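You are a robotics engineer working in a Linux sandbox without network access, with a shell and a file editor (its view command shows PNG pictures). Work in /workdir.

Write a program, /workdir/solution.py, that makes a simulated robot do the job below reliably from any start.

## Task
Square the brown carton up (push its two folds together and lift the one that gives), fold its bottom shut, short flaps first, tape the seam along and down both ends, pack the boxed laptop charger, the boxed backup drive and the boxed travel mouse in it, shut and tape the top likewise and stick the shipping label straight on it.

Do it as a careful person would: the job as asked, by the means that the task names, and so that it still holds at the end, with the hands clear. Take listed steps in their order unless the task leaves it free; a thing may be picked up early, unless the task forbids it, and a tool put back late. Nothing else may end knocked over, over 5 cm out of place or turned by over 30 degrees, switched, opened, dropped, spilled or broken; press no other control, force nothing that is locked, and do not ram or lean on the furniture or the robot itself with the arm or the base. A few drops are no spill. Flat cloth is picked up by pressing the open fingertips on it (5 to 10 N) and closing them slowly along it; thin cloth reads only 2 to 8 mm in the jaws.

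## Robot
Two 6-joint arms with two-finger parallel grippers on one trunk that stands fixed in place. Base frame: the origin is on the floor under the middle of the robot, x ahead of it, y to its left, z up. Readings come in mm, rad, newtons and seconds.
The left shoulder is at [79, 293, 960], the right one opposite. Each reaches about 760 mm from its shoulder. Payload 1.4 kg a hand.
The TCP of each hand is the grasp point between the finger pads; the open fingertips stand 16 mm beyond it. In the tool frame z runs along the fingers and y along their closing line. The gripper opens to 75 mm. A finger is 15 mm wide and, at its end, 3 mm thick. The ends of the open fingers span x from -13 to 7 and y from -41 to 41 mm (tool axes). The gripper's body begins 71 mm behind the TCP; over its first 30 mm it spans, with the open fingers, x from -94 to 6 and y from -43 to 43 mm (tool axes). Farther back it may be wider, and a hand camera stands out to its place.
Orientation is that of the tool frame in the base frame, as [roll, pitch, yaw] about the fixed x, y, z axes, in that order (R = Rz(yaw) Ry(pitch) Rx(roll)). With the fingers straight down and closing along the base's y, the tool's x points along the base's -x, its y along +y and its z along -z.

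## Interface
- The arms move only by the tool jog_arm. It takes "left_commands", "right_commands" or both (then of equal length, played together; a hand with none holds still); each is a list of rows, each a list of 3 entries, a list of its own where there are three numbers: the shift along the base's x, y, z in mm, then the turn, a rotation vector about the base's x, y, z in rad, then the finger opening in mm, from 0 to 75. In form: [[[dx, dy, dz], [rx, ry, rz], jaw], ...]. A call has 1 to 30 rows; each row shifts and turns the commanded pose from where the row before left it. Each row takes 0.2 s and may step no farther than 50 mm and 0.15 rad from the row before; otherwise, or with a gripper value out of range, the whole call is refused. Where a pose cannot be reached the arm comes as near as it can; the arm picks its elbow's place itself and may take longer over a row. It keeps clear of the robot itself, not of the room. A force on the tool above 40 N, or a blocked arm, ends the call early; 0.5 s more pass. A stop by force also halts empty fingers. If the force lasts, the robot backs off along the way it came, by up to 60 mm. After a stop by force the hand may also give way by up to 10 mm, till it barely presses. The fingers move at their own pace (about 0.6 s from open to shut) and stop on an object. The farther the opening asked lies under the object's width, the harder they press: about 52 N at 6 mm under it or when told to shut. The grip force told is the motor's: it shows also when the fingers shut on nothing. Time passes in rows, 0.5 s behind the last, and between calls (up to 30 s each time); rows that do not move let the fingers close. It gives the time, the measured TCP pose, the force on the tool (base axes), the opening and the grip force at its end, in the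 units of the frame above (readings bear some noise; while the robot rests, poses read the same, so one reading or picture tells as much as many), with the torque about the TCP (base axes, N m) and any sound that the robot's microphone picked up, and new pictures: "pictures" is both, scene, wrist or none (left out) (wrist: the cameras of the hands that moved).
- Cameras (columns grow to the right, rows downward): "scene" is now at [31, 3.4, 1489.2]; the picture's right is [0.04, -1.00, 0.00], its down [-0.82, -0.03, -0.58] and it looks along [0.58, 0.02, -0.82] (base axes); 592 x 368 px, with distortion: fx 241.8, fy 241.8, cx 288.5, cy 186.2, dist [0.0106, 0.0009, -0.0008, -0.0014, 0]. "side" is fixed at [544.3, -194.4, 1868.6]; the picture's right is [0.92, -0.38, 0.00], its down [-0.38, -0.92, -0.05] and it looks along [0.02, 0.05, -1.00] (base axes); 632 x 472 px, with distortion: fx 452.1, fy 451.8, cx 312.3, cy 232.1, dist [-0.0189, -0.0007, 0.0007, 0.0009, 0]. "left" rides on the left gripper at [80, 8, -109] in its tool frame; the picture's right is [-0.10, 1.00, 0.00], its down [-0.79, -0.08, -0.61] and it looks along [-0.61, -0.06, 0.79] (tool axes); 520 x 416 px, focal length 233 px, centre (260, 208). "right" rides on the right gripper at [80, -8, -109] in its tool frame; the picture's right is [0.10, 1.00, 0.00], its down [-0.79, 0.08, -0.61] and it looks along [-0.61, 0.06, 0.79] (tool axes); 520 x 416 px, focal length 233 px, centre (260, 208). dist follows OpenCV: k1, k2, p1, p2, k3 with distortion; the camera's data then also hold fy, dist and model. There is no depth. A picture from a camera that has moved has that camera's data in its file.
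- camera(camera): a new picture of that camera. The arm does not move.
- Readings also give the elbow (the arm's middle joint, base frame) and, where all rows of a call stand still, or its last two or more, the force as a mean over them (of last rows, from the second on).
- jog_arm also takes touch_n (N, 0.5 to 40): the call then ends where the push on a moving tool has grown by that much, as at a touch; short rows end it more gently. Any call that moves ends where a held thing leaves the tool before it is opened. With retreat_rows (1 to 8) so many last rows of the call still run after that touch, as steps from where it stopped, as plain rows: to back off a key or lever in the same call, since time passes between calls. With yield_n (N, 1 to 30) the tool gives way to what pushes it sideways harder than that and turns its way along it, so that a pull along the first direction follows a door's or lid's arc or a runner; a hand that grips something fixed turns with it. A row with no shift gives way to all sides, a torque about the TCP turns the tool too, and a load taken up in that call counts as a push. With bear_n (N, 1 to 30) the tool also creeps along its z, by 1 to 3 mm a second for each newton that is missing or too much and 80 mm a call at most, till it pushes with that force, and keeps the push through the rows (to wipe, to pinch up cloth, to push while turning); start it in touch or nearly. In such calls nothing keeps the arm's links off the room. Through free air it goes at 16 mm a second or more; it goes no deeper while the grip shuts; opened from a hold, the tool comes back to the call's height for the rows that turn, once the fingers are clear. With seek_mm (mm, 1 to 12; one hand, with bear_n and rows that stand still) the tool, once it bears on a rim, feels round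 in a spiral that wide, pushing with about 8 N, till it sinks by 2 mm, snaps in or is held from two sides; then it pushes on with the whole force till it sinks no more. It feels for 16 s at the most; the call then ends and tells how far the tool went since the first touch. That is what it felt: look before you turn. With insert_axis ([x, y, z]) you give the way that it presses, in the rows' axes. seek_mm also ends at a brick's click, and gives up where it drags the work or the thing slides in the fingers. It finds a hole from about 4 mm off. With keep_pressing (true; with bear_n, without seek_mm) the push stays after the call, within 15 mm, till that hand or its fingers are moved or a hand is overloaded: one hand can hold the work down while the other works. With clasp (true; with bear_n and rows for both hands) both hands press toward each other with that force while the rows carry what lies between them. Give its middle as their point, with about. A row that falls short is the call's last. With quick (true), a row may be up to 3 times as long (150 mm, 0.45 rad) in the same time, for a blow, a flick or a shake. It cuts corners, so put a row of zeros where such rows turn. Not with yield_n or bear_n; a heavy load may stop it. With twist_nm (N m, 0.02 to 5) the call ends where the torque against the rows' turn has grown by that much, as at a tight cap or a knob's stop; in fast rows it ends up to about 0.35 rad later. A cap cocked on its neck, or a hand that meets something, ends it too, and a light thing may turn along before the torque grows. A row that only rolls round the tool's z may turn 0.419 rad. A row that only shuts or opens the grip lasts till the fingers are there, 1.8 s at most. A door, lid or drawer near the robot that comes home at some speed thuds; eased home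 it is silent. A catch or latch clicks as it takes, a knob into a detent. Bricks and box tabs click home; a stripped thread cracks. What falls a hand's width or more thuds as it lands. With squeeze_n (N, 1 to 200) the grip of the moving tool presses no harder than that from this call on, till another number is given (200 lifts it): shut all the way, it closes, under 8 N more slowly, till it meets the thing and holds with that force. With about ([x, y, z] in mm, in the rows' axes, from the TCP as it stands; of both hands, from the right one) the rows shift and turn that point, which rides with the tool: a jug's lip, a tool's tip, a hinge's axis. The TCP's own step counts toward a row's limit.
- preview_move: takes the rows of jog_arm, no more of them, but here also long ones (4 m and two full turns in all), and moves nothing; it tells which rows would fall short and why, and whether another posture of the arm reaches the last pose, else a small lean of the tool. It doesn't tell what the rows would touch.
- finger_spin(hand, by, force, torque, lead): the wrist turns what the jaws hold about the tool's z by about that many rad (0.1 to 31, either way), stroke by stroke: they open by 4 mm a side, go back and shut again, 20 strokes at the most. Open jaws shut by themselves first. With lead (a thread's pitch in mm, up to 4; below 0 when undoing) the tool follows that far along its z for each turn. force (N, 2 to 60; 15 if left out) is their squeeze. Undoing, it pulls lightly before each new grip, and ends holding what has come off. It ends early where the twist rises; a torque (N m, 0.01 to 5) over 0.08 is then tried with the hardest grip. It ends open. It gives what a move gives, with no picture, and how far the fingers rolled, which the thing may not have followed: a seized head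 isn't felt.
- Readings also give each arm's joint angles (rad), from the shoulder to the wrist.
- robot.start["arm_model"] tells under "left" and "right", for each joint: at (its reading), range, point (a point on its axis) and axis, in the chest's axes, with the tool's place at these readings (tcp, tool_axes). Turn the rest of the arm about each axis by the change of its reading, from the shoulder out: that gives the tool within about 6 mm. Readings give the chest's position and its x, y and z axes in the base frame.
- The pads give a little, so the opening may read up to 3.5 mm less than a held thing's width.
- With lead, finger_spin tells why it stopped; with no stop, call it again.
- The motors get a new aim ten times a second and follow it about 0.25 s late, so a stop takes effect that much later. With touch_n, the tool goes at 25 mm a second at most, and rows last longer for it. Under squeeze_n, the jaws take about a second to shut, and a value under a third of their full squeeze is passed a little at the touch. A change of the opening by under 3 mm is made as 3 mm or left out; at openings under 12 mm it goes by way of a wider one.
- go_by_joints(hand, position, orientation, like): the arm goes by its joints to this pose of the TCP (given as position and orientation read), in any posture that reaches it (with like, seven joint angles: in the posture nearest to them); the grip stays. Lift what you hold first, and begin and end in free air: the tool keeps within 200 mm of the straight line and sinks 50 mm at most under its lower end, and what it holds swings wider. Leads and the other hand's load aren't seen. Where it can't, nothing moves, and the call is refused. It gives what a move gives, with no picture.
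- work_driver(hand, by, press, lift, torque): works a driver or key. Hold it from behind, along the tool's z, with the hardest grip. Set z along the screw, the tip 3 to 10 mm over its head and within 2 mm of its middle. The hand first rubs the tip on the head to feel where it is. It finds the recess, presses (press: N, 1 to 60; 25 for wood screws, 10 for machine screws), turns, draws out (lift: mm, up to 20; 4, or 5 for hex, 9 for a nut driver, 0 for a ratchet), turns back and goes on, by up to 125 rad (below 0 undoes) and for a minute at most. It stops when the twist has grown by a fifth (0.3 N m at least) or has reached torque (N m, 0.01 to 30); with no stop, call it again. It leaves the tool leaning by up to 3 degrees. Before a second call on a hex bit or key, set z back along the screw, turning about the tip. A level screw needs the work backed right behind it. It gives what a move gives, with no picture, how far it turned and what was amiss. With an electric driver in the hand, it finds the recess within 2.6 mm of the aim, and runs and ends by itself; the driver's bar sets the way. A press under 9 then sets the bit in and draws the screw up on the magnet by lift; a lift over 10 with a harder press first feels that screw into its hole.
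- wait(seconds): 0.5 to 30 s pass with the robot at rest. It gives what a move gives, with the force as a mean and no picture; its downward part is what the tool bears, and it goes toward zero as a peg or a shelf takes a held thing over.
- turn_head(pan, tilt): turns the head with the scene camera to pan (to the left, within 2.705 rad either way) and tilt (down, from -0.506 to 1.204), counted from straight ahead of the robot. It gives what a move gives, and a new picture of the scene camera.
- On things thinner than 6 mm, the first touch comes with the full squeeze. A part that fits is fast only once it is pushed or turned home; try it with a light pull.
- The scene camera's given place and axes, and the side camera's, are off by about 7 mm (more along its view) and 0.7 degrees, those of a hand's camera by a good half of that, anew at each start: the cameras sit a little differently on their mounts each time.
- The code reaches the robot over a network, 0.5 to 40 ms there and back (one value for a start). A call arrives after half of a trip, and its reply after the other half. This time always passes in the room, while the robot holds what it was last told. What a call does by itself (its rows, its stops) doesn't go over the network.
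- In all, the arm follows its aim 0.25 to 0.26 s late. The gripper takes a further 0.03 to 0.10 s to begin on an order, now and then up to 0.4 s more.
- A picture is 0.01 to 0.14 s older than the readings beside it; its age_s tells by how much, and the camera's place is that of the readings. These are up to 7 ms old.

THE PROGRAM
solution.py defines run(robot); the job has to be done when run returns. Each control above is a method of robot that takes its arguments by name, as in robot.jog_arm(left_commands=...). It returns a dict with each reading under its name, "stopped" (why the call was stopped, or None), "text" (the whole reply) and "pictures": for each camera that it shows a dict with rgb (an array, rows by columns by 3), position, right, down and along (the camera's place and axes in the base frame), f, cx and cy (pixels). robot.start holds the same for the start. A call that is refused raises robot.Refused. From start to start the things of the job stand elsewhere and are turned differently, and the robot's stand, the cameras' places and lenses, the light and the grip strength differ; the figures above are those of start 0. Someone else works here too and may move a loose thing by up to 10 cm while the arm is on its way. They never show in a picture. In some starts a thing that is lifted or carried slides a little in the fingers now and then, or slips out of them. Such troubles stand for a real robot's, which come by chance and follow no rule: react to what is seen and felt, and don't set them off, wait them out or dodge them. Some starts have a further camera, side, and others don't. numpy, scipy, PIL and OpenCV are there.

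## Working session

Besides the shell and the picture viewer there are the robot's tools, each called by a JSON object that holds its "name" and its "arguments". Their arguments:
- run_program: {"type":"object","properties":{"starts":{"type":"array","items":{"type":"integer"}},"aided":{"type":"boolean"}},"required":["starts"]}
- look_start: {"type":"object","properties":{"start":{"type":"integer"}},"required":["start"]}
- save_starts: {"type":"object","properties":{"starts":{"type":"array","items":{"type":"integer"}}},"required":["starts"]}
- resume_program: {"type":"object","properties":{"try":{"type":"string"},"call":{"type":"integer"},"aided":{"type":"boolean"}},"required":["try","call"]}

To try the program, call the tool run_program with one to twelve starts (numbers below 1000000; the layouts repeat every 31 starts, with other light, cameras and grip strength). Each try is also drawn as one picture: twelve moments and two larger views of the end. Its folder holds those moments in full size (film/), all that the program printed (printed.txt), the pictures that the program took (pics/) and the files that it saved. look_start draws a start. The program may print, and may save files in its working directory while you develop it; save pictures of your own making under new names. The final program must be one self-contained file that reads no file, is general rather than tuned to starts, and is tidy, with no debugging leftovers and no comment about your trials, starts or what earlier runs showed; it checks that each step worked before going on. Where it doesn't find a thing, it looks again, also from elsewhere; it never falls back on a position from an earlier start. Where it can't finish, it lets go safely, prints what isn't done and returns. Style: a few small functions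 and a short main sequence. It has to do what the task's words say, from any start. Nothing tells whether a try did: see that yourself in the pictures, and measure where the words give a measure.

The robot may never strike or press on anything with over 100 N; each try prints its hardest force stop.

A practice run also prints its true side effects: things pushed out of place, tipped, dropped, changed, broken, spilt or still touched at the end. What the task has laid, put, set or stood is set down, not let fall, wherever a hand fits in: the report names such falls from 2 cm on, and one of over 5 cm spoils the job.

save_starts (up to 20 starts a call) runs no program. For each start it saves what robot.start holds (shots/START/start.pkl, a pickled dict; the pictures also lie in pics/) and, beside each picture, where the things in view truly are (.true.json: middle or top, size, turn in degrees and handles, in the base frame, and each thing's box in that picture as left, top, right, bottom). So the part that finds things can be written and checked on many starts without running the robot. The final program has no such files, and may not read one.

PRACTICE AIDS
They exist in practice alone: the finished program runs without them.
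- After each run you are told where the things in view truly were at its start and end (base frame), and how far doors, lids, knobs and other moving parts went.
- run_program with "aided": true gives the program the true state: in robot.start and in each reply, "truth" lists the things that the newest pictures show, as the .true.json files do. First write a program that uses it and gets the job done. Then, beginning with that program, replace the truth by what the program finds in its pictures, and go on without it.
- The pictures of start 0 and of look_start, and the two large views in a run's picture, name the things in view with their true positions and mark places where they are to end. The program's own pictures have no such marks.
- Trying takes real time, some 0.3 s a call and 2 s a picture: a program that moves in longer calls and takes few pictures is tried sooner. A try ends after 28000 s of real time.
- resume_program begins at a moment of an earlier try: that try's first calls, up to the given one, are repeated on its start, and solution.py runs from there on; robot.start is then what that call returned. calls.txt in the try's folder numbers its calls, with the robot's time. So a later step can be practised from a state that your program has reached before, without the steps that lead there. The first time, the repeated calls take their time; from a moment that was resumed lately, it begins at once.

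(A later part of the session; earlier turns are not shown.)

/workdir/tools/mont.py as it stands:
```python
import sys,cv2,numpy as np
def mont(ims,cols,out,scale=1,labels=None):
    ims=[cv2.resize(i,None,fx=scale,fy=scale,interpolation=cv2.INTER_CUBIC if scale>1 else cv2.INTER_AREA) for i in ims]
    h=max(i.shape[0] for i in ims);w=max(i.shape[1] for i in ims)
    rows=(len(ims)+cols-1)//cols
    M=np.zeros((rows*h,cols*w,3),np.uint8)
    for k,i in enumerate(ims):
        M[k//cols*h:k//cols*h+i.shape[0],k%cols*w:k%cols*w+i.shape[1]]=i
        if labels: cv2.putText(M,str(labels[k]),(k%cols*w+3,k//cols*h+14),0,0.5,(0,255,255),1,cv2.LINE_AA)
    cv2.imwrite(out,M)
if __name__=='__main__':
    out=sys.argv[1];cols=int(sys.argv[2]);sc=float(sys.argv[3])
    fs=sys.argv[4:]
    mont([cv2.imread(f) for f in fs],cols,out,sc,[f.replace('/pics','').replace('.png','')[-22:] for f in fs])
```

```bash
cd /workdir; cat src/72_label.py src/90_main.py tools/kit.py; cat tools/sol tools/sm tools/lg tools/last.py; cat solution.py
```

```text
# ---------------------------------------------------------------- the label

LABEL_LONG, LABEL_WIDE, FEEDER_TOP, OFF_SEAM = 114.0, 76.0, 75.0, 18.0


def label_aim(point, heading, slope, grasp, jaw=None, along=2.0):
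    """The hand on the end of a label that points along a heading and down; a place along the label is at point."""
    return Aim(point, reaching(heading, slope) @ grasp, jaw, at=along * grasp[2])


def peel_path(bot, grasp):
    origin, _, v = placed(bot.belief['feeder'])
    end, heading = origin - LABEL_LONG / 2 * v + FEEDER_TOP * Z, heading_of(v)
    return [label_aim(end + out * v + up * Z, heading, 20, grasp, jaw) for out, up, jaw in
            ((-56, 20, 30), (0, 0, 30), (-20, 6, 0), (-80, 46, 0), (-90, 110, 0))]


def on_top(bot, along, across, up=0.0):
    """A point over the shut carton, measured from the middle of the label's place."""
    origin, u, v = placed(bot.belief['carton'])
    return origin + along * u + (OFF_SEAM + across) * v + (UPRIGHT + BOARD / 2 + up) * Z


def lay_path(bot, grasp):
    """Aims that touch the label's free end down, and then draw the open fingers off it."""
    heading = bot.belief['carton'][2] - 180
    return [label_aim(on_top(bot, back - LABEL_LONG / 2, 0, up), heading, slope, grasp, jaw, LABEL_LONG + 2)
            for back, up, slope, jaw in ((0, 50, 25, 0), (0, 8, 25, 0), (0, 0, 15, 0), (40, 8, 15, 12), (70, 50, 25, 12))]


def label_grasp(bot):
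    grasps = [turn(Z, roll) @ turn(Y, lean) for lean in (0, 12, -12, 24, -24, 36, -36) for roll in (90, -90)]
    walls = obstacles(bot, touched=['feeder', 'carton'])
    aims = choose(bot, 'left', (peel_path(bot, grasp) + lay_path(bot, grasp) for grasp in grasps), [walls], enough=12)
    return reaching(bot.belief['feeder'][2] + 90, 20).T @ aims[0].tool


def take_label(bot):
    """Pinch the end of the label that overhangs the feeder, and draw it off; gives the grasp."""
    go(bot, 'right', REST)
    look_at(bot, 'left', on_bench(bot.belief['feeder'], FEEDER_TOP))
    confirm(bot, 'feeder', 'left')
    grasp = label_grasp(bot)
    go(bot, 'left', peel_path(bot, grasp)[0])
    bot.note('fit', glance(bot, ['scene', 'left'], 'feeder', [3, 3, 2]), bot.belief['feeder'])
    aims = peel_path(bot, grasp)
    lead = bot.arrive('left', aims[1])
    bot.show('at label', 'left')
    bot.grip('left', 0)
    bot.move(5, left=aims[2]._replace(point=aims[2].point + lead))
    bot.move(8, left=aims[3:])
    outline = list(product((-LABEL_WIDE / 2, LABEL_WIDE / 2), (-10, 10), np.linspace(0, LABEL_LONG, 4)))
    bot.loads['left'] = Load(bulk=np.array(outline)[:, [1, 0, 2]] @ grasp)
    bot.show('label')
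    return grasp


def dab(bot, aim):
    bot.move(15, hold=0, right=[aim._replace(point=aim.point + up * Z) for up in (10, 3)])
    bot.move(right=aim._replace(force=-12 * Z))
    bot.move(hold=0, right=aim._replace(point=aim.point + 10 * Z))


def stick_label(bot, grasp):
    """Lay the label along the seam, pin its free end, let go, and press it on all over."""
    go(bot, 'left', lay_path(bot, grasp)[0])
    bot.note('fit', glance(bot, CAMERAS, 'carton', [4, 4, 2, 0.3, 1, 1, 1, 1]), bot.belief['carton'], bot.miss())
    aims, along = lay_path(bot, grasp), level(bot.belief['carton'][2])
    pin = choose(bot, 'right', ([Aim(on_top(bot, -38, 0, up), tool, 0) for up in (45, 12, 0)] for tool in TOOLS
                                if tool[2, 2] < -0.7 and -0.2 < along @ tool[:, 2] < 0.3),
                 [obstacles(bot, touched=['carton'])], aims[2:3], 20)
    bot.move(10, left=aims[1])
    bot.arrive('left', aims[2], 8)
    bot.loads['left'] = Load()
    go(bot, 'right', pin[0])
    bot.move(8, right=pin[1:])
    bot.move(right=bot.shifted('right', force=-8 * Z))
    bot.show('pinned', 'left')
    bot.grip('left', 12)
    bot.move(8, left=aims[3:])
    bot.show('laid', 'left')
    go(bot, 'left', REST)
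    bot.move(right=pin[0])
    spots = [(place, across) for place in (-19, 0, 19) for across in (0, 14, 28, -14, -28)]
    aims = choose(bot, 'right', ([Aim(on_top(bot, *spot), tool, 54) for spot in spots]
                                 for tool in straddling(along, (80, 70, 60))), [obstacles(bot, ['carton'])])
    go(bot, 'right', aims[0]._replace(point=aims[0].point + 45 * Z))
    for aim in aims:
        dab(bot, aim)
    withdraw(bot, 'right')
    go(bot, 'right', REST)


def label_carton(bot):
    stick_label(bot, persist(bot, 'feeder', ['left'], take_label))


# ---------------------------------------------------------------- the job

STEPS = [('find the things', survey),
         ('square the carton up', square_up),
         ('stand it bottom up', stand_tube),
         ('fold the short bottom flaps', shut_short_flaps),
         ('fold the long bottom flaps', shut_long_flaps),
         ('tape the bottom', tape_seam),
         ('turn the carton over', turn_over),
         ('pack it', pack_all),
         ('fold the short top flaps', shut_short_flaps),
         ('fold the long top flaps', shut_long_flaps),
         ('tape the top', tape_seam),
         ('stick the label on', label_carton),
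         ('put the tape gun back', lambda bot: persist(bot, 'gun', ['right'], return_gun))]


def run(robot):
    bot = Bot(robot)
    for done, (_, step) in enumerate(STEPS):
        try:
            step(bot)
        except Trouble as trouble:
            for hand in HANDS:
                succeeds(let_go, bot, hand)
            print(f'Stopped: {trouble}. Not done:', ', '.join(words for words, _ in STEPS[done:]))
            return
"dev harness: logging, truth, checkpoints"
import sys,os,glob,pickle,time,traceback
sys.path[:0]=['/workdir/build']
import job
from job import *
np.set_printoptions(precision=1,suppress=True,linewidth=200)
def log(*a):
    with open('log.txt','a') as f: print(*a,file=f)
I=lambda v:np.round(v).astype(int)
class Proxy:
    def __init__(s,robot): s.r=robot;s.start=robot.start;s.Refused=robot.Refused;s.calls=0;s.truth={};s.seen=set();s.note(robot.start)
    def note(s,r):
        if r.get('truth'): s.seen={t['name'] for t in r['truth']}
        for t in r.get('truth') or []: s.truth[t['name']]=t
    def __getattr__(s,n):
        def f(**k):
            r=getattr(s.r,n)(**k);s.calls+=1;s.note(r)
            for l in r.get('text','').split('\n'):
                if any(w in l.lower() for w in('sound','heard','microphone')) and l.strip()!='heard: rip': log('   ~',l[:150])
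            return r
        return f
class Dev(Bot):
    heard=[]
    def play(s,steps,hold,**k):
        q0={h:s.readings(h) for h in steps}
        try: Bot.play(s,steps,hold,**k)
        except Trouble as e: log('  TROUBLE',str(e)[:100],[l[:400] for l in s.reply['text'].split('\n') if 'reach' in l],[I(s.where(h).point) for h in steps]);raise
        fr=[f for f in traceback.extract_stack() if f.name not in('play','move','travel','grip')][-1]
        for h in steps if fr.name not in('to','roll_over') else ():
            a=s.aims[h];w=s.where(h,a.at);q,m=inverse(h,tcp_of(a),a.tool)
            log('%s:%d'%(fr.name[:9],fr.lineno),'%.0f'%s.reply['time'],h[0],I(w.point),'e',I(w.point-a.point),I(np.degrees(rotvec(w.tool@a.tool.T))),'F',I(s.force(h)),'g%.0f'%s.gap(h),'!!%d'%m if m<3 else '')
            with open('q.txt','a') as f: print(int(h=='left'),*inverse(h,*s.sent[h])[0],*s.readings(h),*steps[h][max(0,len(steps[h])-3)][0],*q0[h],np.linalg.norm(a.force),hold,file=f)
    def miss(s):
        T=s.robot.truth;w=[T.get('brown carton '+n) for n in('left wall','right wall')]
        if None in w or not w[0]['name'] in s.robot.seen or not w[1]['name'] in s.robot.seen: return ''
        a,c=[np.array(x['centre']) for x in w];p=s.belief['carton'];e=p[:2]-(a+c)[:2]/2
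        return 'ERR along %.1f across %.1f yaw %.1f'%(e@level(p[2])[:2],e@level(p[2]-90)[:2],wrap(p[2]-heading_of(a-c),180))
    def errs(s): return errs(s.belief,{k:v for k,v in s.robot.truth.items()})
    def snap(s,c):
        v=Bot.snap(s,c);return v
    def mark(s,name):
        s.reply=s.robot.wait(seconds=0.5);d={k:v for k,v in s.__dict__.items() if k not in('robot','reply')}
        pickle.dump((d,s.robot.calls,s.robot.truth,[s.reply[h+'_position'] for h in HANDS]),open('mark_%.1f.pkl'%s.reply['time'],'wb'));log('MARK',name,'call',s.robot.calls,'t',s.reply['time'])
    def show(s,tag='',cam='side'):
        r=s.robot.camera(camera=cam if cam in s.robot.start['pictures'] or s.has_side else 'scene');T=s.robot.truth;t=T.get('brown carton')
        if t: log('   >',tag,I(t['centre']),'yaw',t['yaw'],'tilt',t.get('tilt'),'old'*('brown carton' not in s.robot.seen),' '.join('%s=%s'%(''.join(w[0] for w in n.split()[2:]),t['now']) for n,t in sorted(T.items()) if 'now' in t and n in s.robot.seen and 'back wall' not in n and 'right wall' not in n and abs(t['now'])>1.5),[n for n in s.robot.seen if 'tape' in n and n!='red tape gun'] or '')
def begin(robot):
    p=Proxy(robot);st=robot.start
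    if st['time']>0:
        found=[]
        for f in sorted(glob.glob('/workdir/runs/*/mark_*.pkl'))[::-1]:
            dt=abs(float(f.split('mark_')[1][:-4])-st['time'])
            if dt<.35:
                d,n,T,pos=pickle.load(open(f,'rb'));found.append((dt+max(np.abs(np.array(x)-st[h+'_position']).max() for h,x in zip(HANDS,pos)),len(found),f,d,n,T))
        if found and min(found)[0]<3:
            e,_,f,d,n,T=min(found)
            if e>.4:log('state mismatch',e,f)
            b=Dev.__new__(Dev);b.__dict__.update(d);b.loads={h:Load(*l) for h,l in b.loads.items()};b.__dict__.setdefault('homes',{});b.robot=p;b.reply=st;p.calls=n;p.truth={**T,**p.truth};return b
        raise SystemExit('NO STATE %s %s %s'%(st['time'],st['left_position'],st['right_position']))
    b=Dev(p);b.has_side='side' in st['pictures'];return b
def note(s,*a): log('   #',*a)
Dev.note=note
def truths(T):
    o={}
    for n,k in(('charger','boxed laptop charger'),('drive','boxed backup drive'),('mouse','boxed travel mouse'),('feeder','shipping label'),('carton','brown carton')):
        if k in T:o[n]=np.r_[T[k]['centre'][:2],T[k]['yaw']]
    if 'red tape gun' in T:t=T['red tape gun'];o['gun']=np.r_[(t['centre']+38.5*level(t['yaw'])+9.5*level(t['yaw']+90))[:2],t['yaw']]
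    return o
def errs(belief,T):
    s=''
    for n,t in truths(T).items():
        if n in belief.slots:
            e=belief[n][:3]-t;e[2]=wrap(e[2],360 if n in('gun','feeder') else 180);s+=' %s %s'%(n[:2],e)
    return s
def pin(b):
    "shift the belief's gauge onto the truth (dev only)"
    T=truths(b.robot.truth);d=np.mean([T[n][:2]-b.belief[n][:2] for n in ITEMS],0);B=b.belief
    for n in B.slots:B.mean[B.slots[n][6:8] if n in HANDS else B.slots[n][:2]]+=d
    log('pinned',d,errs(B,b.robot.truth))

def guard(f):
    def run(robot):
        b=begin(robot)
        try: f(b)
        except Exception as e:
            fr=traceback.extract_tb(e.__traceback__);log('FAILED',repr(e)[:150],[(x.name,x.lineno) for x in fr[2:8]]);b.show()
    return run
class DryRobot:
    "kinematic stand-in: goes exactly where it is told"
    Refused=RuntimeError
    def __init__(s,b): s.b=b;s.truth={};s.seen=set();s.calls=0;s.t=0;s.start=dict(pictures={})
    def reply(s,**k):
        r=dict(time=s.t,stopped=None,text='')
        for h in HANDS:
            p,R=s.b.sent[h];r.update({h+'_position':p,h+'_orientation':Rotation.from_matrix(R).as_euler('xyz'),h+'_joint angles':np.insert(inverse(h,p,R)[0],2,0),h+'_finger_gap':max(s.b.jaws[h],s.gap),h+'_contact_force':ZERO})
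        return r
    gap=2.5
    def jog_arm(s,**k): s.t+=.5+.2*len(k.get('left_commands',k.get('right_commands')));return s.reply()
    wait=reply
def dry(run,name=-1):
    "state of a checkpoint with a kinematic robot; pictures are skipped"
    f=sorted(glob.glob('/workdir/runs/%s*/mark_*.pkl'%run),key=lambda f:float(f.split('mark_')[1][:-4]))[name];d,n,T,pos=pickle.load(open(f,'rb'))
    b=Dev.__new__(Dev);b.__dict__.update(d);b.loads={h:Load(*l) for h,l in b.loads.items()};b.robot=DryRobot(b);b.robot.truth=T;b.reply=b.robot.reply();b.show=b.mark=lambda *a:None;b.snap=lambda c:None;b.miss=lambda:''
    job.refine=lambda bel,v,r,names=None,rough=False:dict.fromkeys(bel.shapes,.6)
    os.chdir('/tmp');open('log.txt','w');return b
def why(hand,aim,jaw,walls,other=None):
    c,room=job.balls(hand,aim,jaw);R=job.RADII;o=[(2*room,'room%s'%I(np.degrees(inverse(hand,tcp_of(aim),aim.tool)[0])))]
    nm=lambda i:str(I(job.HAND_BALLS[i,:3])) if i<len(job.HAND_BALLS) else 'arm%d'%(i-len(job.HAND_BALLS))
    for k,(n,off,t) in enumerate(walls+job.FURNITURE):
        g=(c@n.T-off).max(1)-R;g=(g+2)/job.FROM_TIP if t else g;o.append((g.min(),'%s~w%d%s'%(nm(g.argmin()),k-len(walls),'t'*int(t))))
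    if other is not None:
        G=cdist(c,other[0])-job.BERTHS-job.BERTHS[:,None];i,j=np.unravel_index(G.argmin(),G.shape);o.append((G.min(),nm(i)+'~other'+nm(j)))
    return min(o)
def explain(limit=8):
    "make choose print what binds"
    old=job.choose
    def choose(bot,hand,plans,scenes,beside=(None,),enough=25,needed=0):
        p=old(bot,hand,plans,scenes,beside,enough,-99);mate=other_hand(hand);jaw=bot.jaws[hand];r=[]
        for k,(a,w,o) in enumerate(zip(p,cycle(scenes),cycle(beside))):
            jaw=jaw if a.jaw is None else a.jaw;e=why(hand,a,jaw,w,o and job.balls(mate,o,bot.jaws[mate] if o.jaw is None else o.jaw))
            if e[0]<limit:r.append('%d:%.0f %s'%(k,*e))
        print('  ',traceback.extract_stack()[-2].name,hand,describe(p[-1].tool),r);return p
    job.choose=choose

def steps(b,first=0,last=99):
    for k,(w,f) in list(enumerate(STEPS))[first:last+1]:
        f(b)
        if k==0 and b.robot.truth: pin(b)
        b.show('done %d'%k);b.mark('%d %s'%(k,w))
#!/bin/bash
# tools/sol < body  -> solution.py
cd /workdir; { echo "import sys; sys.path.insert(0,'/workdir/tools')"; echo "from kit import *"; echo "@guard"; echo "def run(b):"; sed 's/^/    /'; } > solution.py; python3 tools/build.py; python3 -m py_compile solution.py build/job.py
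#!/bin/bash
# summary of a batch: tools/sm 107 [regex]
for d in /workdir/runs/$1_*; do echo "== $(basename $d) $(grep MARK $d/log.txt | tail -1 | cut -c6-)"; grep -E "${2:-FAILED|RETRY|TROUBLE}" $d/log.txt | sed -E 's/ +/ /g; s/\[ /[/g; s/\.0([], ])/\1/g' | cut -c1-${3:-230}; done
#!/bin/bash
cut -c1-${2:-200} $(ls -d /workdir/runs/* | tail -1)/log.txt | tail -${1:-60} | sed -E 's/ +/ /g; s/\[ /[/g; s/\.0([],  ])/\1/g'
import sys,glob,os,subprocess
# last.py N cols scale [pattern] [run]
n,cols,sc=sys.argv[1:4];pat=sys.argv[4] if len(sys.argv)>4 else ''
run=sys.argv[5] if len(sys.argv)>5 else sorted(glob.glob('/workdir/runs/*'))[-1]
fs=[f for f in sorted(glob.glob(run+'/pics/*.png')) if any(p in os.path.basename(f) for p in pat.split(','))][-int(n):]
subprocess.run(['python3','/workdir/tools/mont.py','/workdir/v/g.png',cols,sc]+fs);print(run,[os.path.basename(f) for f in fs])
import sys; sys.path.insert(0,'/workdir/tools')
from kit import *
@guard
def run(b):
    steps(b)
```

```bash
cd /workdir; ls runs | tail -8; ls runs/107_start2 runs/107_start2/pics | head -30; for s in 2 9; do echo == $s; awk '/MARK 3/{p=1} p' runs/107_start$s/log.txt | sed -E 's/ +/ /g; s/\[ /[/g' | cut -c1-200; done
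```

```text
105_start1
106_start1
107_start0
107_start13
107_start2
107_start25
107_start4
107_start9
runs/107_start2:
calls.txt
film
film.png
log.txt
mark_106.8.pkl
mark_263.9.pkl
mark_308.5.pkl
mark_377.8.pkl
pics
printed.txt
q.txt
solution.py

runs/107_start2/pics:
000_left.json
000_left.png
000_right.json
000_right.png
000_scene.json
000_scene.png
000_side.json
000_side.png
002_scene.json
002_scene.png
004_left.json
004_left.png
007_left.json
007_left.png
009_left.json
== 2
MARK 3 fold the short bottom flaps call 203 t 377.8
 # ease left 5 (-52, 10, -8)
go:847 382 l [444 -26 970] e [-2 -1 -6] [0 1 0] F [2 0 -1] g30 
 # fit 0.56 [468.7 -188.6 128.8 -3.1 83.5 92.2 -1.8 -7.6] ERR along -0.9 across -6.9 yaw -0.4
pinch_fla:1384 384 l [483 -73 969] e [-1 -1 5] [-1 -1 -1] F [-1 2 0] g30 
pinch_fla:1385 386 l [484 -74 969] e [0 -1 4] [0 -1 0] F [-2 2 1] g3 
pinch_fla:1387 387 l [486 -73 970] e [2 0 6] [0 -1 0] F [-1 2 2] g3 
shut_long:1502 389 l [448 -103 957] e [-1 -2 6] [-2 1 0] F [-2 2 4] g3 
withdraw:1402 391 r [444 -216 984] e [2 1 0] [0 0 -1] F [0 0 -1] g75 
go:847 395 r [437 -297 1334] e [-2 3 -4] [-1 1 1] F [0 0 2] g75 
shut_long:1505 397 l [433 -115 928] e [-1 -3 3] [-2 1 -1] F [1 0 4] g3 
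 # ease left 16 (-41, 40, 0)
 # ease right 19 (-20, 70, -60)
go:847 404 r [529 -217 970] e [1 0 6] [1 -1 -1] F [1 0 1] g0 
 # fit 0.56 [469.4 -189.4 128.4 -2.6 86.3 85.3 -1.2 70.8] ERR along -0.0 across -7.8 yaw -0.2
shut_long:1513 406 r [516 -223 929] e [-5 1 6] [0 1 0] F [2 2 12] g0 
shut_long:1514 408 l [433 -114 923] e [-2 -1 -2] [1 0 -1] F [4 -5 -1] g14 
shut_long:1514 408 r [514 -223 922] e [-5 1 7] [0 1 0] F [0 2 14] g0 
shut_long:1515 409 l [402 -98 925] e [-2 -10 -3] [-1 -1 -3] F [13 -15 -11] g14 
shut_long:1515 409 r [491 -202 917] e [-28 23 8] [5 5 0] F [-9 8 27] g0 
 > far down [385 -203 868] yaw -50.0 tilt 90 bbf=84.0 lbf=99.0 lw=87.4 rbf=89.5 
 # ease left 3 (-51, 20, 1)
go:847 412 l [319 -121 988] e [4 0 1] [0 -1 0] F [0 0 -2] g30 
 # fit 0.05 [462.8 -194.4 127.1 -4.9 90. 90. -2.6 88.9] ERR along -58.1 across 32.2 yaw -18.8
pinch_fla:1384 415 l [352 -183 1004] e [6 -14 39] [-7 -4 0] F [-3 3 8] g30 
pinch_fla:1385 416 l [349 -186 1003] e [3 -17 38] [-7 -3 -1] F [-3 1 8] g0 
FAILED Trouble('the flap is not in the fingers') [('steps', 127), ('shut_long_flaps', 1518), ('pinch_flap', 1386)]
 > [386 -262 898] yaw -26.0 tilt 89 bbf=76.0 fbf=-2.2 ftf=2.8 lbf=88.3 lw=88.0 rbf=89.3 
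== 9
MARK 3 fold the short bottom flaps call 226 t 426.4
 # ease left 5 (-51, 10, -8)
go:847 430 l [437 -18 973] e [-1 3 -3] [0 1 1] F [1 -1 0] g30 
 # fit 0.55 [464.6 -186. 130.2 -3.1 87.4 91.3 -2. -7.8] ERR along -1.6 across -2.0 yaw -0.1
pinch_fla:1384 433 l [476 -68 968] e [-1 2 4] [-1 -1 0] F [-1 1 0] g30 
pinch_fla:1385 435 l [477 -68 968] e [0 2 4] [-1 -1 0] F [-2 1 0] g3 
pinch_fla:1387 436 l [477 -68 970] e [0 2 5] [-1 -1 0] F [-1 1 4] g3 
shut_long:1502 438 l [439 -99 957] e [-3 0 5] [-2 0 -1] F [-1 1 6] g3 
withdraw:1402 440 r [431 -212 976] e [-4 4 -8] [0 0 0] F [0 0 -1] g75 
go:847 444 r [440 -294 1327] e [1 6 -11] [-1 1 1] F [0 0 0] g75 
shut_long:1505 446 l [426 -110 929] e [-3 0 4] [-1 0 -2] F [0 0 4] g3 
 # ease left 15 (-40, 40, 0)
 # ease right 18 (-20, 70, -60)
go:847 453 r [520 -208 963] e [-4 5 -1] [1 -1 1] F [0 0 0] g0 
 # fit 0.55 [465.7 -185.5 130.2 -2.6 87.5 85.5 -1.3 70.6] ERR along -1.3 across -1.5 yaw 0.7
shut_long:1513 456 r [510 -213 924] e [-8 5 1] [0 0 1] F [0 4 16] g0 
shut_long:1514 457 l [427 -110 923] e [-2 0 -2] [2 0 -2] F [3 -4 -1] g14 
shut_long:1514 457 r [509 -215 921] e [-7 4 5] [1 0 1] F [-2 4 20] g0 
 TROUBLE stopped in row 5 (right hand): the force on the tool passed its limit at 41 N (the readings are from [] [array([395, -97, 922]), array([483, -189, 916])]
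FAILED Trouble('stopped in row 5 (right hand): the force on the tool passed its limit at 41 N (the readings are from after the stop); the commanded pose is n [('steps', 127), ('shut_long_flaps', 1515)
 > [375 -203 867] yaw -49.0 tilt 90 bbf=83.9 lbf=100.0 lw=87.4 rbf=89.5 
```

```bash
cd /workdir; for s in 4 25; do echo == $s; awk '/MARK 3/{p=1} /MARK 4/{p=0} p' runs/107_start$s/log.txt | sed -E 's/ +/ /g; s/\[ /[/g' | cut -c1-200 | tail -n +9; done; ls runs/107_start2/pics | tail -20
```

```text
== 4
withdraw:1402 479 r [436 -213 980] e [3 0 -4] [0 0 -1] F [0 -1 -1] g75 
go:847 483 r [442 -300 1328] e [3 -1 -10] [-1 1 0] F [1 0 1] g75 
shut_long:1505 485 l [422 -106 926] e [-2 -1 1] [-1 0 0] F [-1 0 5] g3 
 # ease left 18 (-38, 40, 0)
 # ease right 20 (60, 70, 60)
go:847 491 r [512 -193 961] e [4 -1 -3] [0 -1 0] F [0 0 0] g0 
 # fit 0.54 [462. -182.7 130.7 -2.5 87.1 86.1 -1.2 71.6] ERR along -2.0 across -0.3 yaw 0.6
shut_long:1513 494 r [501 -199 925] e [0 0 2] [1 1 -1] F [-1 0 13] g0 
shut_long:1514 496 l [422 -106 921] e [-2 0 -4] [1 0 0] F [0 0 0] g14 
shut_long:1514 496 r [500 -199 920] e [0 1 5] [1 0 -1] F [1 -1 18] g0 
shut_long:1515 497 l [389 -88 922] e [-3 -6 -6] [0 0 -2] F [6 -7 -6] g14 
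shut_long:1515 497 r [469 -174 920] e [-30 27 11] [8 8 -1] F [-5 6 15] g0 
 > far down [367 -198 867] yaw -49.0 tilt 90 bbf=81.4 lbf=95.8 lw=87.4 rbf=89.5 
 # ease left 3 (-49, 20, 1)
go:847 500 l [306 -119 984] e [1 1 -3] [0 -1 0] F [0 0 -2] g30 
 # fit 0.58 [437.6 -173. 135.7 -2.4 88.9 85.8 -2.8 90.6] ERR along -2.5 across -0.4 yaw 0.4
pinch_fla:1384 504 l [316 -163 961] e [-4 4 -4] [1 0 0] F [-2 1 0] g30 
pinch_fla:1385 505 l [317 -163 961] e [-3 4 -4] [1 0 1] F [-1 2 1] g2 
pinch_fla:1387 506 l [317 -164 962] e [-3 3 -3] [1 0 0] F [-3 4 4] g3 
shut_long:1518 511 l [344 -140 950] e [-1 1 -3] [0 0 0] F [-1 1 0] g3 
withdraw:1401 512 l [343 -138 946] e [-2 3 -6] [1 1 0] F [0 -1 -1] g30 
withdraw:1402 514 l [325 -111 967] e [-3 -2 2] [-1 0 0] F [0 -1 -1] g30 
 > released [382 -225 861] yaw -46.0 tilt 90 bbf=90.3 fbf=32.7 lbf=90.0 lw=87.4 rbf=90.0 
 # ease left 9 (-58, 40, 0)
go:847 517 l [338 -174 1017] e [-2 1 3] [-1 0 0] F [-1 2 0] g45 
 # fit 0.43 [440.9 -176.1 134.8 -3.2 89.5 86. 32.4 86.2] ERR along -2.8 across -0.9 yaw 0.5
press_fla:1444 521 l [375 -145 917] e [-1 -3 8] [-1 0 0] F [0 0 6] g45 
 > left [383 -225 861] yaw -46.0 tilt 90 bbf=90.3 fbf=86.6 lbf=90.0 lw=87.4 rbf=90.0 
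shut_long:1523 523 l [376 -143 913] e [-1 -1 4] [-1 -1 0] F [-1 1 14] g45 
withdraw:1402 525 r [494 -217 986] e [4 0 -5] [0 0 -1] F [-2 0 -2] g0 
go:847 528 r [441 -295 1328] e [2 4 -9] [1 1 0] F [0 0 2] g0 
 > shut [383 -225 861] yaw -46.0 tilt 90 bbf=89.8 fbf=90.3 lbf=90.0 lw=87.4 rbf=90.0 
 > done 4 [383 -225 861] yaw -46.0 tilt 90 bbf=89.8 fbf=90.3 lbf=90.0 lw=87.4 rbf=90.0 
== 25
pinch_fla:1387 403 l [457 -66 968] e [-2 1 3] [0 -1 0] F [0 0 6] g2 
shut_long:1502 406 l [424 -97 956] e [-2 -1 5] [-2 1 0] F [-2 0 4] g2 
withdraw:1402 408 r [412 -224 980] e [0 -2 -4] [0 0 0] F [0 0 -1] g75 
go:847 412 r [437 -296 1332] e [-2 4 -5] [-1 1 1] F [1 0 0] g75 
shut_long:1505 414 l [410 -109 929] e [-2 -1 4] [-2 1 -1] F [0 0 2] g2 
 # ease left 2 (-53, 30, 0)
 # ease right 20 (-40, 70, -90)
go:847 418 r [506 -207 964] e [-1 3 0] [1 0 0] F [-1 0 0] g0 
 # fit 0.56 [448.4 -184. 128.9 -3.3 85.8 86.7 -3.5 67.9] ERR along 12.3 across 1.5 yaw 0.2
shut_long:1513 421 r [494 -217 926] e [-6 1 3] [0 1 0] F [-1 3 11] g0 
shut_long:1514 422 l [409 -109 922] e [-2 -1 -3] [1 0 -1] F [0 0 0] g14 
shut_long:1514 422 r [493 -219 920] e [-7 1 5] [0 1 0] F [-1 5 16] g0 
shut_long:1515 424 l [376 -98 932] e [-4 -14 4] [-1 -1 -5] F [14 -16 -11] g14 
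shut_long:1515 424 r [461 -203 915] e [-38 17 6] [4 7 0] F [-10 13 32] g0 
 > far down [355 -218 871] yaw -51.0 tilt 90 bbf=82.6 lbf=94.1 lw=87.4 rbf=89.5 
 # ease left 3 (-50, 20, 4)
 # way left 0 6 7
 TROUBLE stopped in row 5 (right hand): the force on the tool passed its limit at 43 N (the readings are from [] [array([359, -102, 935])]
FAILED Trouble('stopped in row 5 (right hand): the force on the tool passed its limit at 43 N (the readings are from after the stop); the commanded pose is n [('steps', 127), ('shut_long_flaps', 1518)
 > [340 -224 870] yaw -48.0 tilt 90 bbf=81.5 btf=-4.2 lbf=99.8 lw=87.4 rbf=89.5 
233_left.json
233_left.png
234_right.json
234_right.png
244_scene.json
244_scene.png
245_left.json
245_left.png
246_right.json
246_right.png
250_side.json
250_side.png
252_scene.json
252_scene.png
253_left.json
253_left.png
254_right.json
254_right.png
257_side.json
257_side.png
```

```bash
cd /workdir; grep -n "shut_long\|far down" runs/105_start1/log.txt | head; awk '/covered/{p=1} /released/{p=0} p' runs/105_start1/log.txt | sed -E 's/ +/ /g; s/\[ /[/g' | cut -c1-200 | head -40; grep -n "def shut_long_flaps" -A32 runs/105_start1/solution.py | head -5
```

```text
49:shut_long:1299 976 l [432 -71 885] e [-3  1  6] [-2  1  0] F [ 0 -1  6] g2 
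52:shut_long:1302 984 l [417 -86 857] e [-4 -2  5] [-2  1 -1] F [0 0 4] g2 
57:shut_long:1309 991 r [ 522 -186  854] e [8 3 4] [ 2 -3  1] F [3 2 6] g0 
61:shut_long:1312 995 r [ 527 -185  844] e [15  5  7] [ 2 -4  1] F [ 2  2 11] g0 
62:   > far down [ 495 -120  787] yaw -57.0 tilt 90  bbf=90.0 fbf=90.0 ftf=64.5 lbf=89.7 ltf=88.9 lw=88.0 rbf=89.7 rtf=87.2 
69:shut_long:1315 1009 l [ 350 -114  881] e [-2  3  0] [0 1 0] F [1 0 0] g2 
79:shut_long:1320 1023 l [ 388 -134  841] e [-1  5  4] [1 0 0] F [-2  2 15] g44 
 > covered [519 -111 787] yaw -49.0 tilt 90 ftf=-5.4 lbf=89.7 ltf=90.1 lw=88.0 rbf=89.7 rtf=89.9 
 # ease left 6 (-50, 10, -6)
go:846 967 l [433 -5 981] e [-3 2 -2] [0 2 1] F [1 -1 0] g0 
go:847 968 l [423 8 906] e [-3 3 3] [0 1 1] F [0 0 1] g30 
 # fit 0.46 [462.7 -163.9 131.2 2. 83.1 92.4 -1.5 -4.7] ERR along -0.8 across -0.4 yaw -0.1
pinch_fla:1181 971 l [464 -43 900] e [-2 1 8] [-1 -1 0] F [0 2 0] g30 
pinch_fla:1182 973 l [466 -42 901] e [-1 2 8] [-1 -1 0] F [-2 1 1] g2 
pinch_fla:1184 974 l [466 -42 899] e [-1 2 7] [0 -1 0] F [1 -1 6] g2 
shut_long:1299 976 l [432 -71 885] e [-3 1 6] [-2 1 0] F [0 -1 6] g2 
withdraw:1199 978 r [425 -199 909] e [-2 0 -3] [0 0 0] F [0 0 -1] g75 
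go:847 982 r [439 -301 1331] e [-1 -1 -7] [-1 1 0] F [0 1 1] g75 
shut_long:1302 984 l [417 -86 857] e [-4 -2 5] [-2 1 -1] F [0 0 4] g2 
 # ease left 17 (-39, 40, 0)
 # ease right 20 (80, 60, 0)
go:847 988 r [521 -184 892] e [-2 -4 2] [0 -1 0] F [0 0 1] g0 
 # fit 0.55 [462.5 -164.6 130.2 2.5 83.8 87.9 -1.9 70.6] ERR along -1.2 across -0.3 yaw -0.1
shut_long:1309 991 r [522 -186 854] e [8 3 4] [2 -3 1] F [3 2 6] g0 
withdraw:1198 992 l [418 -82 851] e [-3 2 -2] [0 1 0] F [0 0 -1] g14 
withdraw:1199 994 l [388 -61 862] e [-1 0 6] [0 -1 -1] F [0 0 -2] g14 
 > left away [495 -120 787] yaw -57.0 tilt 90 bbf=90.0 fbf=90.0 ftf=55.4 lbf=89.7 ltf=88.6 lw=88.0 rbf=89.7 rtf=86.1 
shut_long:1312 995 r [527 -185 844] e [15 5 7] [2 -4 1] F [2 2 11] g0 
 > far down [495 -120 787] yaw -57.0 tilt 90 bbf=90.0 fbf=90.0 ftf=64.5 lbf=89.7 ltf=88.9 lw=88.0 rbf=89.7 rtf=87.2 
 # ease left 2 (-49, 20, 2)
go:847 998 l [309 -103 918] e [-1 4 3] [0 -1 0] F [1 0 -2] g30 
 # fit 0.53 [432.4 -165. 122.8 1.4 85.7 84.4 -2. 93. ] ERR along -1.2 across -0.9 yaw -0.3
pinch_fla:1181 1002 l [320 -133 894] e [-1 5 2] [0 1 1] F [-1 2 0] g30 
pinch_fla:1182 1003 l [319 -134 894] e [-3 4 2] [0 1 1] F [0 1 1] g2 
pinch_fla:1184 1004 l [319 -133 894] e [-2 4 2] [0 0 1] F [0 0 4] g2 
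shut_long:1315 1009 l [350 -114 881] e [-2 3 0] [0 1 0] F [1 0 0] g2 
withdraw:1198 1010 l [351 -114 882] e [-2 3 2] [0 1 0] F [0 0 -1] g30 
withdraw:1199 1012 l [341 -82 901] e [-1 0 8] [-1 0 0] F [-1 0 -1] g30 
```

```bash
cd /workdir; python3 tools/mont.py v/g.png 3 1 runs/107_start2/pics/244_scene.png runs/107_start2/pics/245_left.png runs/107_start2/pics/246_right.png runs/107_start2/pics/250_side.png runs/107_start2/pics/252_scene.png runs/107_start2/pics/257_side.png
```

```text
(no output)
```

View /workdir/v/g.png

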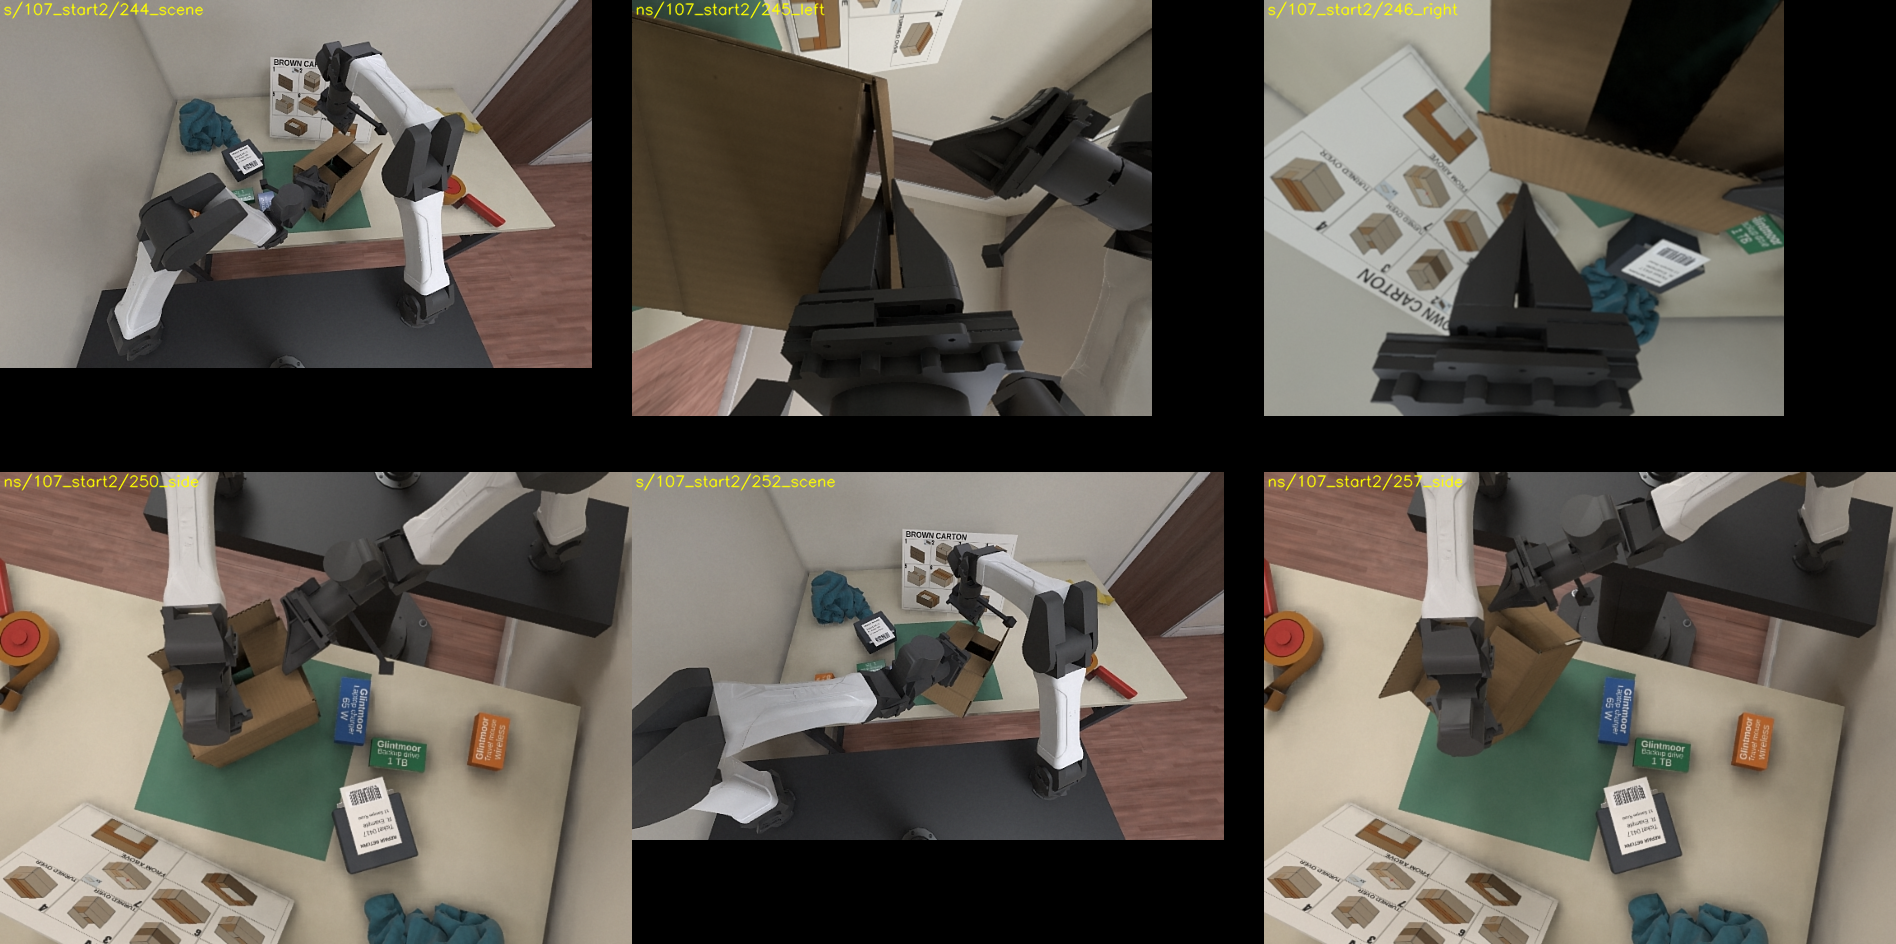

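```bash
cd /workdir; for s in 2 0; do echo == $s; awk '/stop_low/{p=1} /MARK 1/{p=0} p' runs/107_start$s/log.txt | grep -v "^go" | sed -E 's/ +/ /g; s/\[ /[/g' | cut -c1-150 | head -75; done
```

```text
== 2
stop_low_:1189 175 l [434 -60 746] e [-1 1 0] [1 0 0] F [0 -1 0] g0 
stop_low_:1190 176 l [431 -56 739] e [-4 5 -1] [1 0 0] F [0 0 1] g0 
stop_low_:1191 178 l [431 -57 737] e [-3 4 -3] [1 0 0] F [0 7 15] g0 
crack:1202 184 r [421 -452 751] e [0 -2 5] [-1 0 0] F [0 0 0] g0 
crack:1203 185 r [422 -453 739] e [2 -3 2] [-1 0 0] F [0 0 1] g0 
crack:1206 186 r [424 -463 752] e [4 0 2] [-1 0 0] F [-2 2 1] g0 
crack:1207 188 r [419 -419 747] e [-3 -2 -2] [-1 0 1] F [-1 1 0] g0 
crack:1214 189 r [417 -417 746] e [-2 2 -1] [0 0 0] F [1 -8 2] g0 
crack:1214 190 r [417 -416 747] e [0 1 1] [0 0 0] F [0 -17 4] g0 
crack:1219 191 r [418 -414 759] e [2 1 -4] [0 0 1] F [0 -14 0] g0 
crack:1219 192 r [415 -411 775] e [-2 1 -2] [0 0 1] F [0 -16 1] g0 
crack:1219 194 r [415 -407 789] e [-2 1 -3] [0 0 1] F [0 -16 2] g0 
crack:1219 195 r [416 -402 802] e [-1 0 -5] [0 0 1] F [0 -16 3] g0 
crack:1220 196 r [416 -422 776] e [0 2 4] [1 0 0] F [-2 1 0] g0 
crack:1221 197 r [416 -444 825] e [1 3 -2] [1 0 -1] F [2 -1 -1] g34 
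 # cracked False [433.1 -164.3 -93.7 3. ]
crack:1202 201 r [416 -438 751] e [0 -1 5] [0 -1 0] F [-1 0 1] g0 
crack:1203 202 r [415 -438 739] e [0 -2 2] [0 0 0] F [0 0 0] g0 
crack:1206 203 r [417 -449 752] e [2 -1 2] [0 0 0] F [-2 0 1] g0 
crack:1207 205 r [417 -417 742] e [0 -14 -6] [-4 -1 2] F [0 -6 0] g0 
crack:1206 206 r [417 -450 756] e [3 -1 2] [-1 0 0] F [-1 2 1] g0 
crack:1207 208 r [419 -418 746] e [1 -14 -7] [-4 -1 2] F [0 -7 0] g0 
crack:1206 210 r [417 -452 756] e [2 -3 1] [-1 0 -1] F [-1 1 0] g0 
crack:1207 212 r [415 -418 748] e [-2 -14 -6] [-4 -1 2] F [1 -7 0] g0 
crack:1214 213 r [415 -418 748] e [0 0 0] [-1 0 0] F [-2 -5 1] g0 
crack:1214 214 r [411 -409 751] e [-5 9 3] [2 1 0] F [0 -20 1] g0 
crack:1219 215 r [411 -407 766] e [-5 9 2] [2 1 0] F [-1 -20 2] g0 
crack:1219 216 r [411 -403 783] e [-4 11 4] [2 0 0] F [-1 -20 3] g0 
crack:1219 218 r [412 -401 797] e [-3 8 3] [2 0 0] F [1 -6 -1] g0 
crack:1219 219 r [415 -400 810] e [-1 3 2] [1 -1 0] F [1 -6 1] g0 
crack:1219 221 r [416 -387 831] e [-1 3 0] [1 -1 1] F [1 -5 0] g0 
crack:1219 222 r [416 -368 851] e [-2 5 1] [1 0 1] F [2 -5 0] g0 
crack:1220 225 r [414 -422 778] e [-1 4 5] [1 0 -1] F [-2 1 1] g0 
crack:1221 226 r [413 -445 827] e [-1 3 -1] [0 0 -1] F [0 0 -1] g34 
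 # cracked True [441.1 -156.3 -93.5 11.7]
fold_over:1239 229 r [424 -410 767] e [-2 -9 -4] [-3 -1 1] F [0 -11 1] g35 
fold_over:1240 233 r [431 -248 889] e [-4 16 15] [6 0 0] F [0 -5 16] g33 
fold_over:1242 235 l [430 -52 738] e [-5 4 -6] [1 2 1] F [2 0 -2] g0 
fold_over:1243 237 l [440 14 838] e [1 -1 -6] [0 0 1] F [1 -1 0] g0 
fold_over:1245 245 r [436 -161 836] e [-5 1 6] [1 0 1] F [-3 -6 15] g34 
 > over [452 -140 742] yaw -90.0 tilt 0 lbf=2.9 lw=135.0 
fold_over:1247 248 r [435 -268 874] e [1 0 0] [-1 0 0] F [-2 1 0] g34 
fold_over:1248 250 r [430 -327 919] e [-1 1 0] [-1 0 0] F [-2 0 0] g34 
 # ease left 25 (-75, 55, 0)
 # ease right 25 (46, 55, 0)
watch:971 263 l [408 -21 1051] e [3 -1 2] [0 -1 1] F [0 0 0] g75 
watch:971 263 r [345 -257 1053] e [3 0 5] [0 0 -1] F [0 0 0] g75 
 # watch 0.75 [448.3 -162.6 -90.8 78.5] ERR along -10.4 across 5.3 yaw -0.5
 > done 1 [453 -159 742] yaw -90.0 tilt 0 lw=78.8 
== 0
stop_low_:1189 170 l [441 -27 747] e [0 2 1] [1 0 0] F [-1 0 1] g0 
stop_low_:1190 171 l [438 -26 739] e [-3 3 -1] [1 0 0] F [-1 3 6] g0 
stop_low_:1191 173 l [438 -26 740] e [-3 2 0] [1 0 0] F [0 7 19] g0 
crack:1202 179 r [448 -422 741] e [0 2 -5] [0 1 0] F [0 0 0] g0 
crack:1203 180 r [449 -421 735] e [1 2 -2] [1 1 -1] F [-2 0 5] g0 
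crack:1206 181 r [453 -436 745] e [6 -1 -5] [0 0 0] F [-1 1 0] g0 
crack:1207 183 r [448 -390 738] e [-2 0 -11] [1 1 1] F [2 -1 -1] g0 
crack:1206 184 r [452 -435 750] e [5 0 -4] [0 0 -1] F [-2 1 1] g0 
crack:1207 187 r [448 -391 744] e [-2 0 -10] [1 1 0] F [1 -1 -1] g0 
crack:1214 188 r [447 -386 739] e [0 5 -4] [1 1 0] F [-1 -4 0] g0 
crack:1214 189 r [448 -384 739] e [1 2 -1] [1 0 0] F [0 -20 10] g0 
crack:1219 190 r [453 -383 745] e [6 1 -10] [1 -2 1] F [0 -17 -1] g0 
crack:1219 191 r [456 -382 759] e [9 -1 -12] [0 -2 1] F [2 -18 0] g0 
crack:1219 192 r [460 -381 773] e [12 -4 -13] [0 -4 1] F [1 -19 1] g0 
crack:1219 194 r [459 -379 787] e [11 -9 -13] [-1 -4 1] F [1 -20 2] g0 
crack:1220 195 r [448 -391 761] e [1 3 -4] [1 1 -1] F [0 0 0] g0 
crack:1221 196 r [446 -410 810] e [1 5 -9] [1 1 -1] F [0 -1 0] g34 
 # cracked False [468.6 -136.1 -92.8 1.1]
crack:1202 200 r [457 -407 743] e [1 2 -3] [1 0 0] F [-1 0 1] g0 
crack:1203 201 r [457 -408 735] e [2 1 -2] [1 0 0] F [2 -1 5] g0 
crack:1206 202 r [458 -418 745] e [3 2 -4] [1 0 -1] F [-2 1 1] g0 
crack:1207 204 r [455 -387 738] e [-2 -12 -11] [-2 0 1] F [0 -8 4] g0 
crack:1206 205 r [458 -420 748] e [3 1 -6] [0 0 -1] F [-2 1 2] g0 
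crack:1207 207 r [460 -387 739] e [3 -11 -14] [-2 -1 1] F [2 -6 -1] g0 
crack:1206 209 r [456 -420 753] e [1 1 -5] [0 0 -1] F [-1 1 1] g0 
crack:1207 211 r [458 -387 745] e [1 -12 -13] [-2 0 1] F [0 -7 2] g0 
crack:1214 212 r [460 -386 741] e [2 1 -3] [0 0 0] F [-1 -8 1] g0 
crack:1214 214 r [462 -383 741] e [2 3 0] [1 0 0] F [-2 -23 6] g0 
crack:1219 215 r [466 -383 747] e [6 1 -10] [1 -1 0] F [1 -23 -1] g0 
crack:1219 216 r [468 -381 760] e [9 0 -12] [0 -2 1] F [1 -22 1] g0 
crack:1219 217 r [468 -378 776] e [8 -1 -11] [0 -2 1] F [0 -22 3] g0 
crack:1219 218 r [468 -372 793] e [7 -1 -9] [0 -3 1] F [1 -25 6] g0 
crack:1220 220 r [462 -390 763] e [3 4 -4] [1 1 0] F [-2 1 0] g0 
crack:1221 222 r [461 -409 812] e [3 7 -9] [1 1 0] F [0 0 -1] g34 
 # cracked False [484.7 -129.8 -87.5 -1.8]
crack:1202 225 r [497 -400 740] e [1 2 -6] [1 1 0] F [1 0 0] g0 
crack:1203 226 r [498 -401 735] e [1 2 -2] [0 0 0] F [-2 0 4] g0 
crack:1206 227 r [502 -411 746] e [4 3 -4] [0 0 -1] F [-2 2 0] g0 
crack:1207 229 r [496 -385 738] e [1 -16 -11] [-3 0 1] F [0 -10 5] g0 
crack:1206 231 r [499 -414 750] e [2 0 -4] [0 0 -1] F [-3 2 2] g0 
crack:1207 233 r [501 -384 739] e [6 -15 -15] [-3 -1 1] F [2 -8 -2] g0 
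crack:1206 234 r [499 -412 754] e [2 3 -4] [0 0 -1] F [-1 2 2] g0 
crack:1207 236 r [500 -384 742] e [5 -14 -15] [-3 -1 1] F [2 -8 0] g0 
crack:1206 238 r [501 -414 755] e [3 0 -5] [0 0 -1] F [-2 1 0] g0 
crack:1207 240 r [500 -383 744] e [5 -14 -14] [-3 -1 1] F [3 -7 -1] g0 
crack:1214 241 r [505 -383 740] e [4 1 -4] [0 0 0] F [-1 -5 1] g0 
crack:1214 243 r [510 -377 740] e [5 6 0] [2 -1 0] F [2 -27 6] g0 
crack:1219 244 r [511 -377 749] e [7 5 -7] [2 -2 0] F [5 -28 0] g0 
crack:1219 245 r [517 -374 763] e [12 4 -8] [1 -3 1] F [5 -26 2] g0 
crack:1219 246 r [516 -370 780] e [12 3 -6] [1 -3 1] F [5 -27 6] g0 
crack:1219 248 r [515 -365 796] e [11 3 -5] [2 -3 0] F [4 -28 8] g0 
crack:1219 250 r [512 -358 816] e [9 -4 -7] [0 -2 0] F [4 -11 3] g0 
crack:1219 251 r [509 -343 837] e [6 -6 -5] [0 -2 0] F [2 -12 7] g0 
crack:1220 254 r [507 -389 762] e [2 2 -3] [0 0 -1] F [-2 2 0] g0 
crack:1221 255 r [507 -412 816] e [1 1 -4] [0 1 -1] F [-3 2 0] g34 
 # cracked True [493.9 -127.9 -83.4 9.9]
fold_over:1239 258 r [526 -377 755] e [4 -4 -11] [-1 -1 1] F [4 -10 1] g34 
fold_over:1240 262 r [511 -222 889] e [5 12 14] [6 -1 0] F [0 -8 18] g33 
fold_over:1242 264 l [435 -19 739] e [-5 3 -5] [0 2 1] F [0 1 -2] g0 
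fold_over:1243 266 l [435 47 843] e [3 0 -1] [0 -1 0] F [1 -1 0] g0 
 TROUBLE stopped in row 14 (right hand): the force on the tool passed its limit at 47 N (the readings are fro [] [array([491, -153, 854])]
FAILED Trouble('stopped in row 14 (right hand): the force on the tool passed its limit at 47 N (the readings are from after the stop); the commanded p
 > [501 -171 742] yaw -84.0 tilt 0 btf=-4.5 ltf=8.4 lw=135.0 
```

```bash
cd /workdir; ls runs/107_start0/pics/*.png | tail -6; ls runs/107_start0/film; python3 tools/mont.py v/g.png 3 1 $(ls runs/107_start0/pics/*.png | tail -4) $(ls runs/107_start0/film/*.png | tail -2)
```

```text
runs/107_start0/pics/093_scene.png
runs/107_start0/pics/094_left.png
runs/107_start0/pics/115_right.png
runs/107_start0/pics/136_right.png
runs/107_start0/pics/160_right.png
runs/107_start0/pics/168_side.png
00_0s.png
01_18s.png
02_41s.png
03_62s.png
04_81s.png
05_108s.png
06_128s.png
07_149s.png
08_168s.png
09_196s.png
10_233s.png
11_274s.png
```

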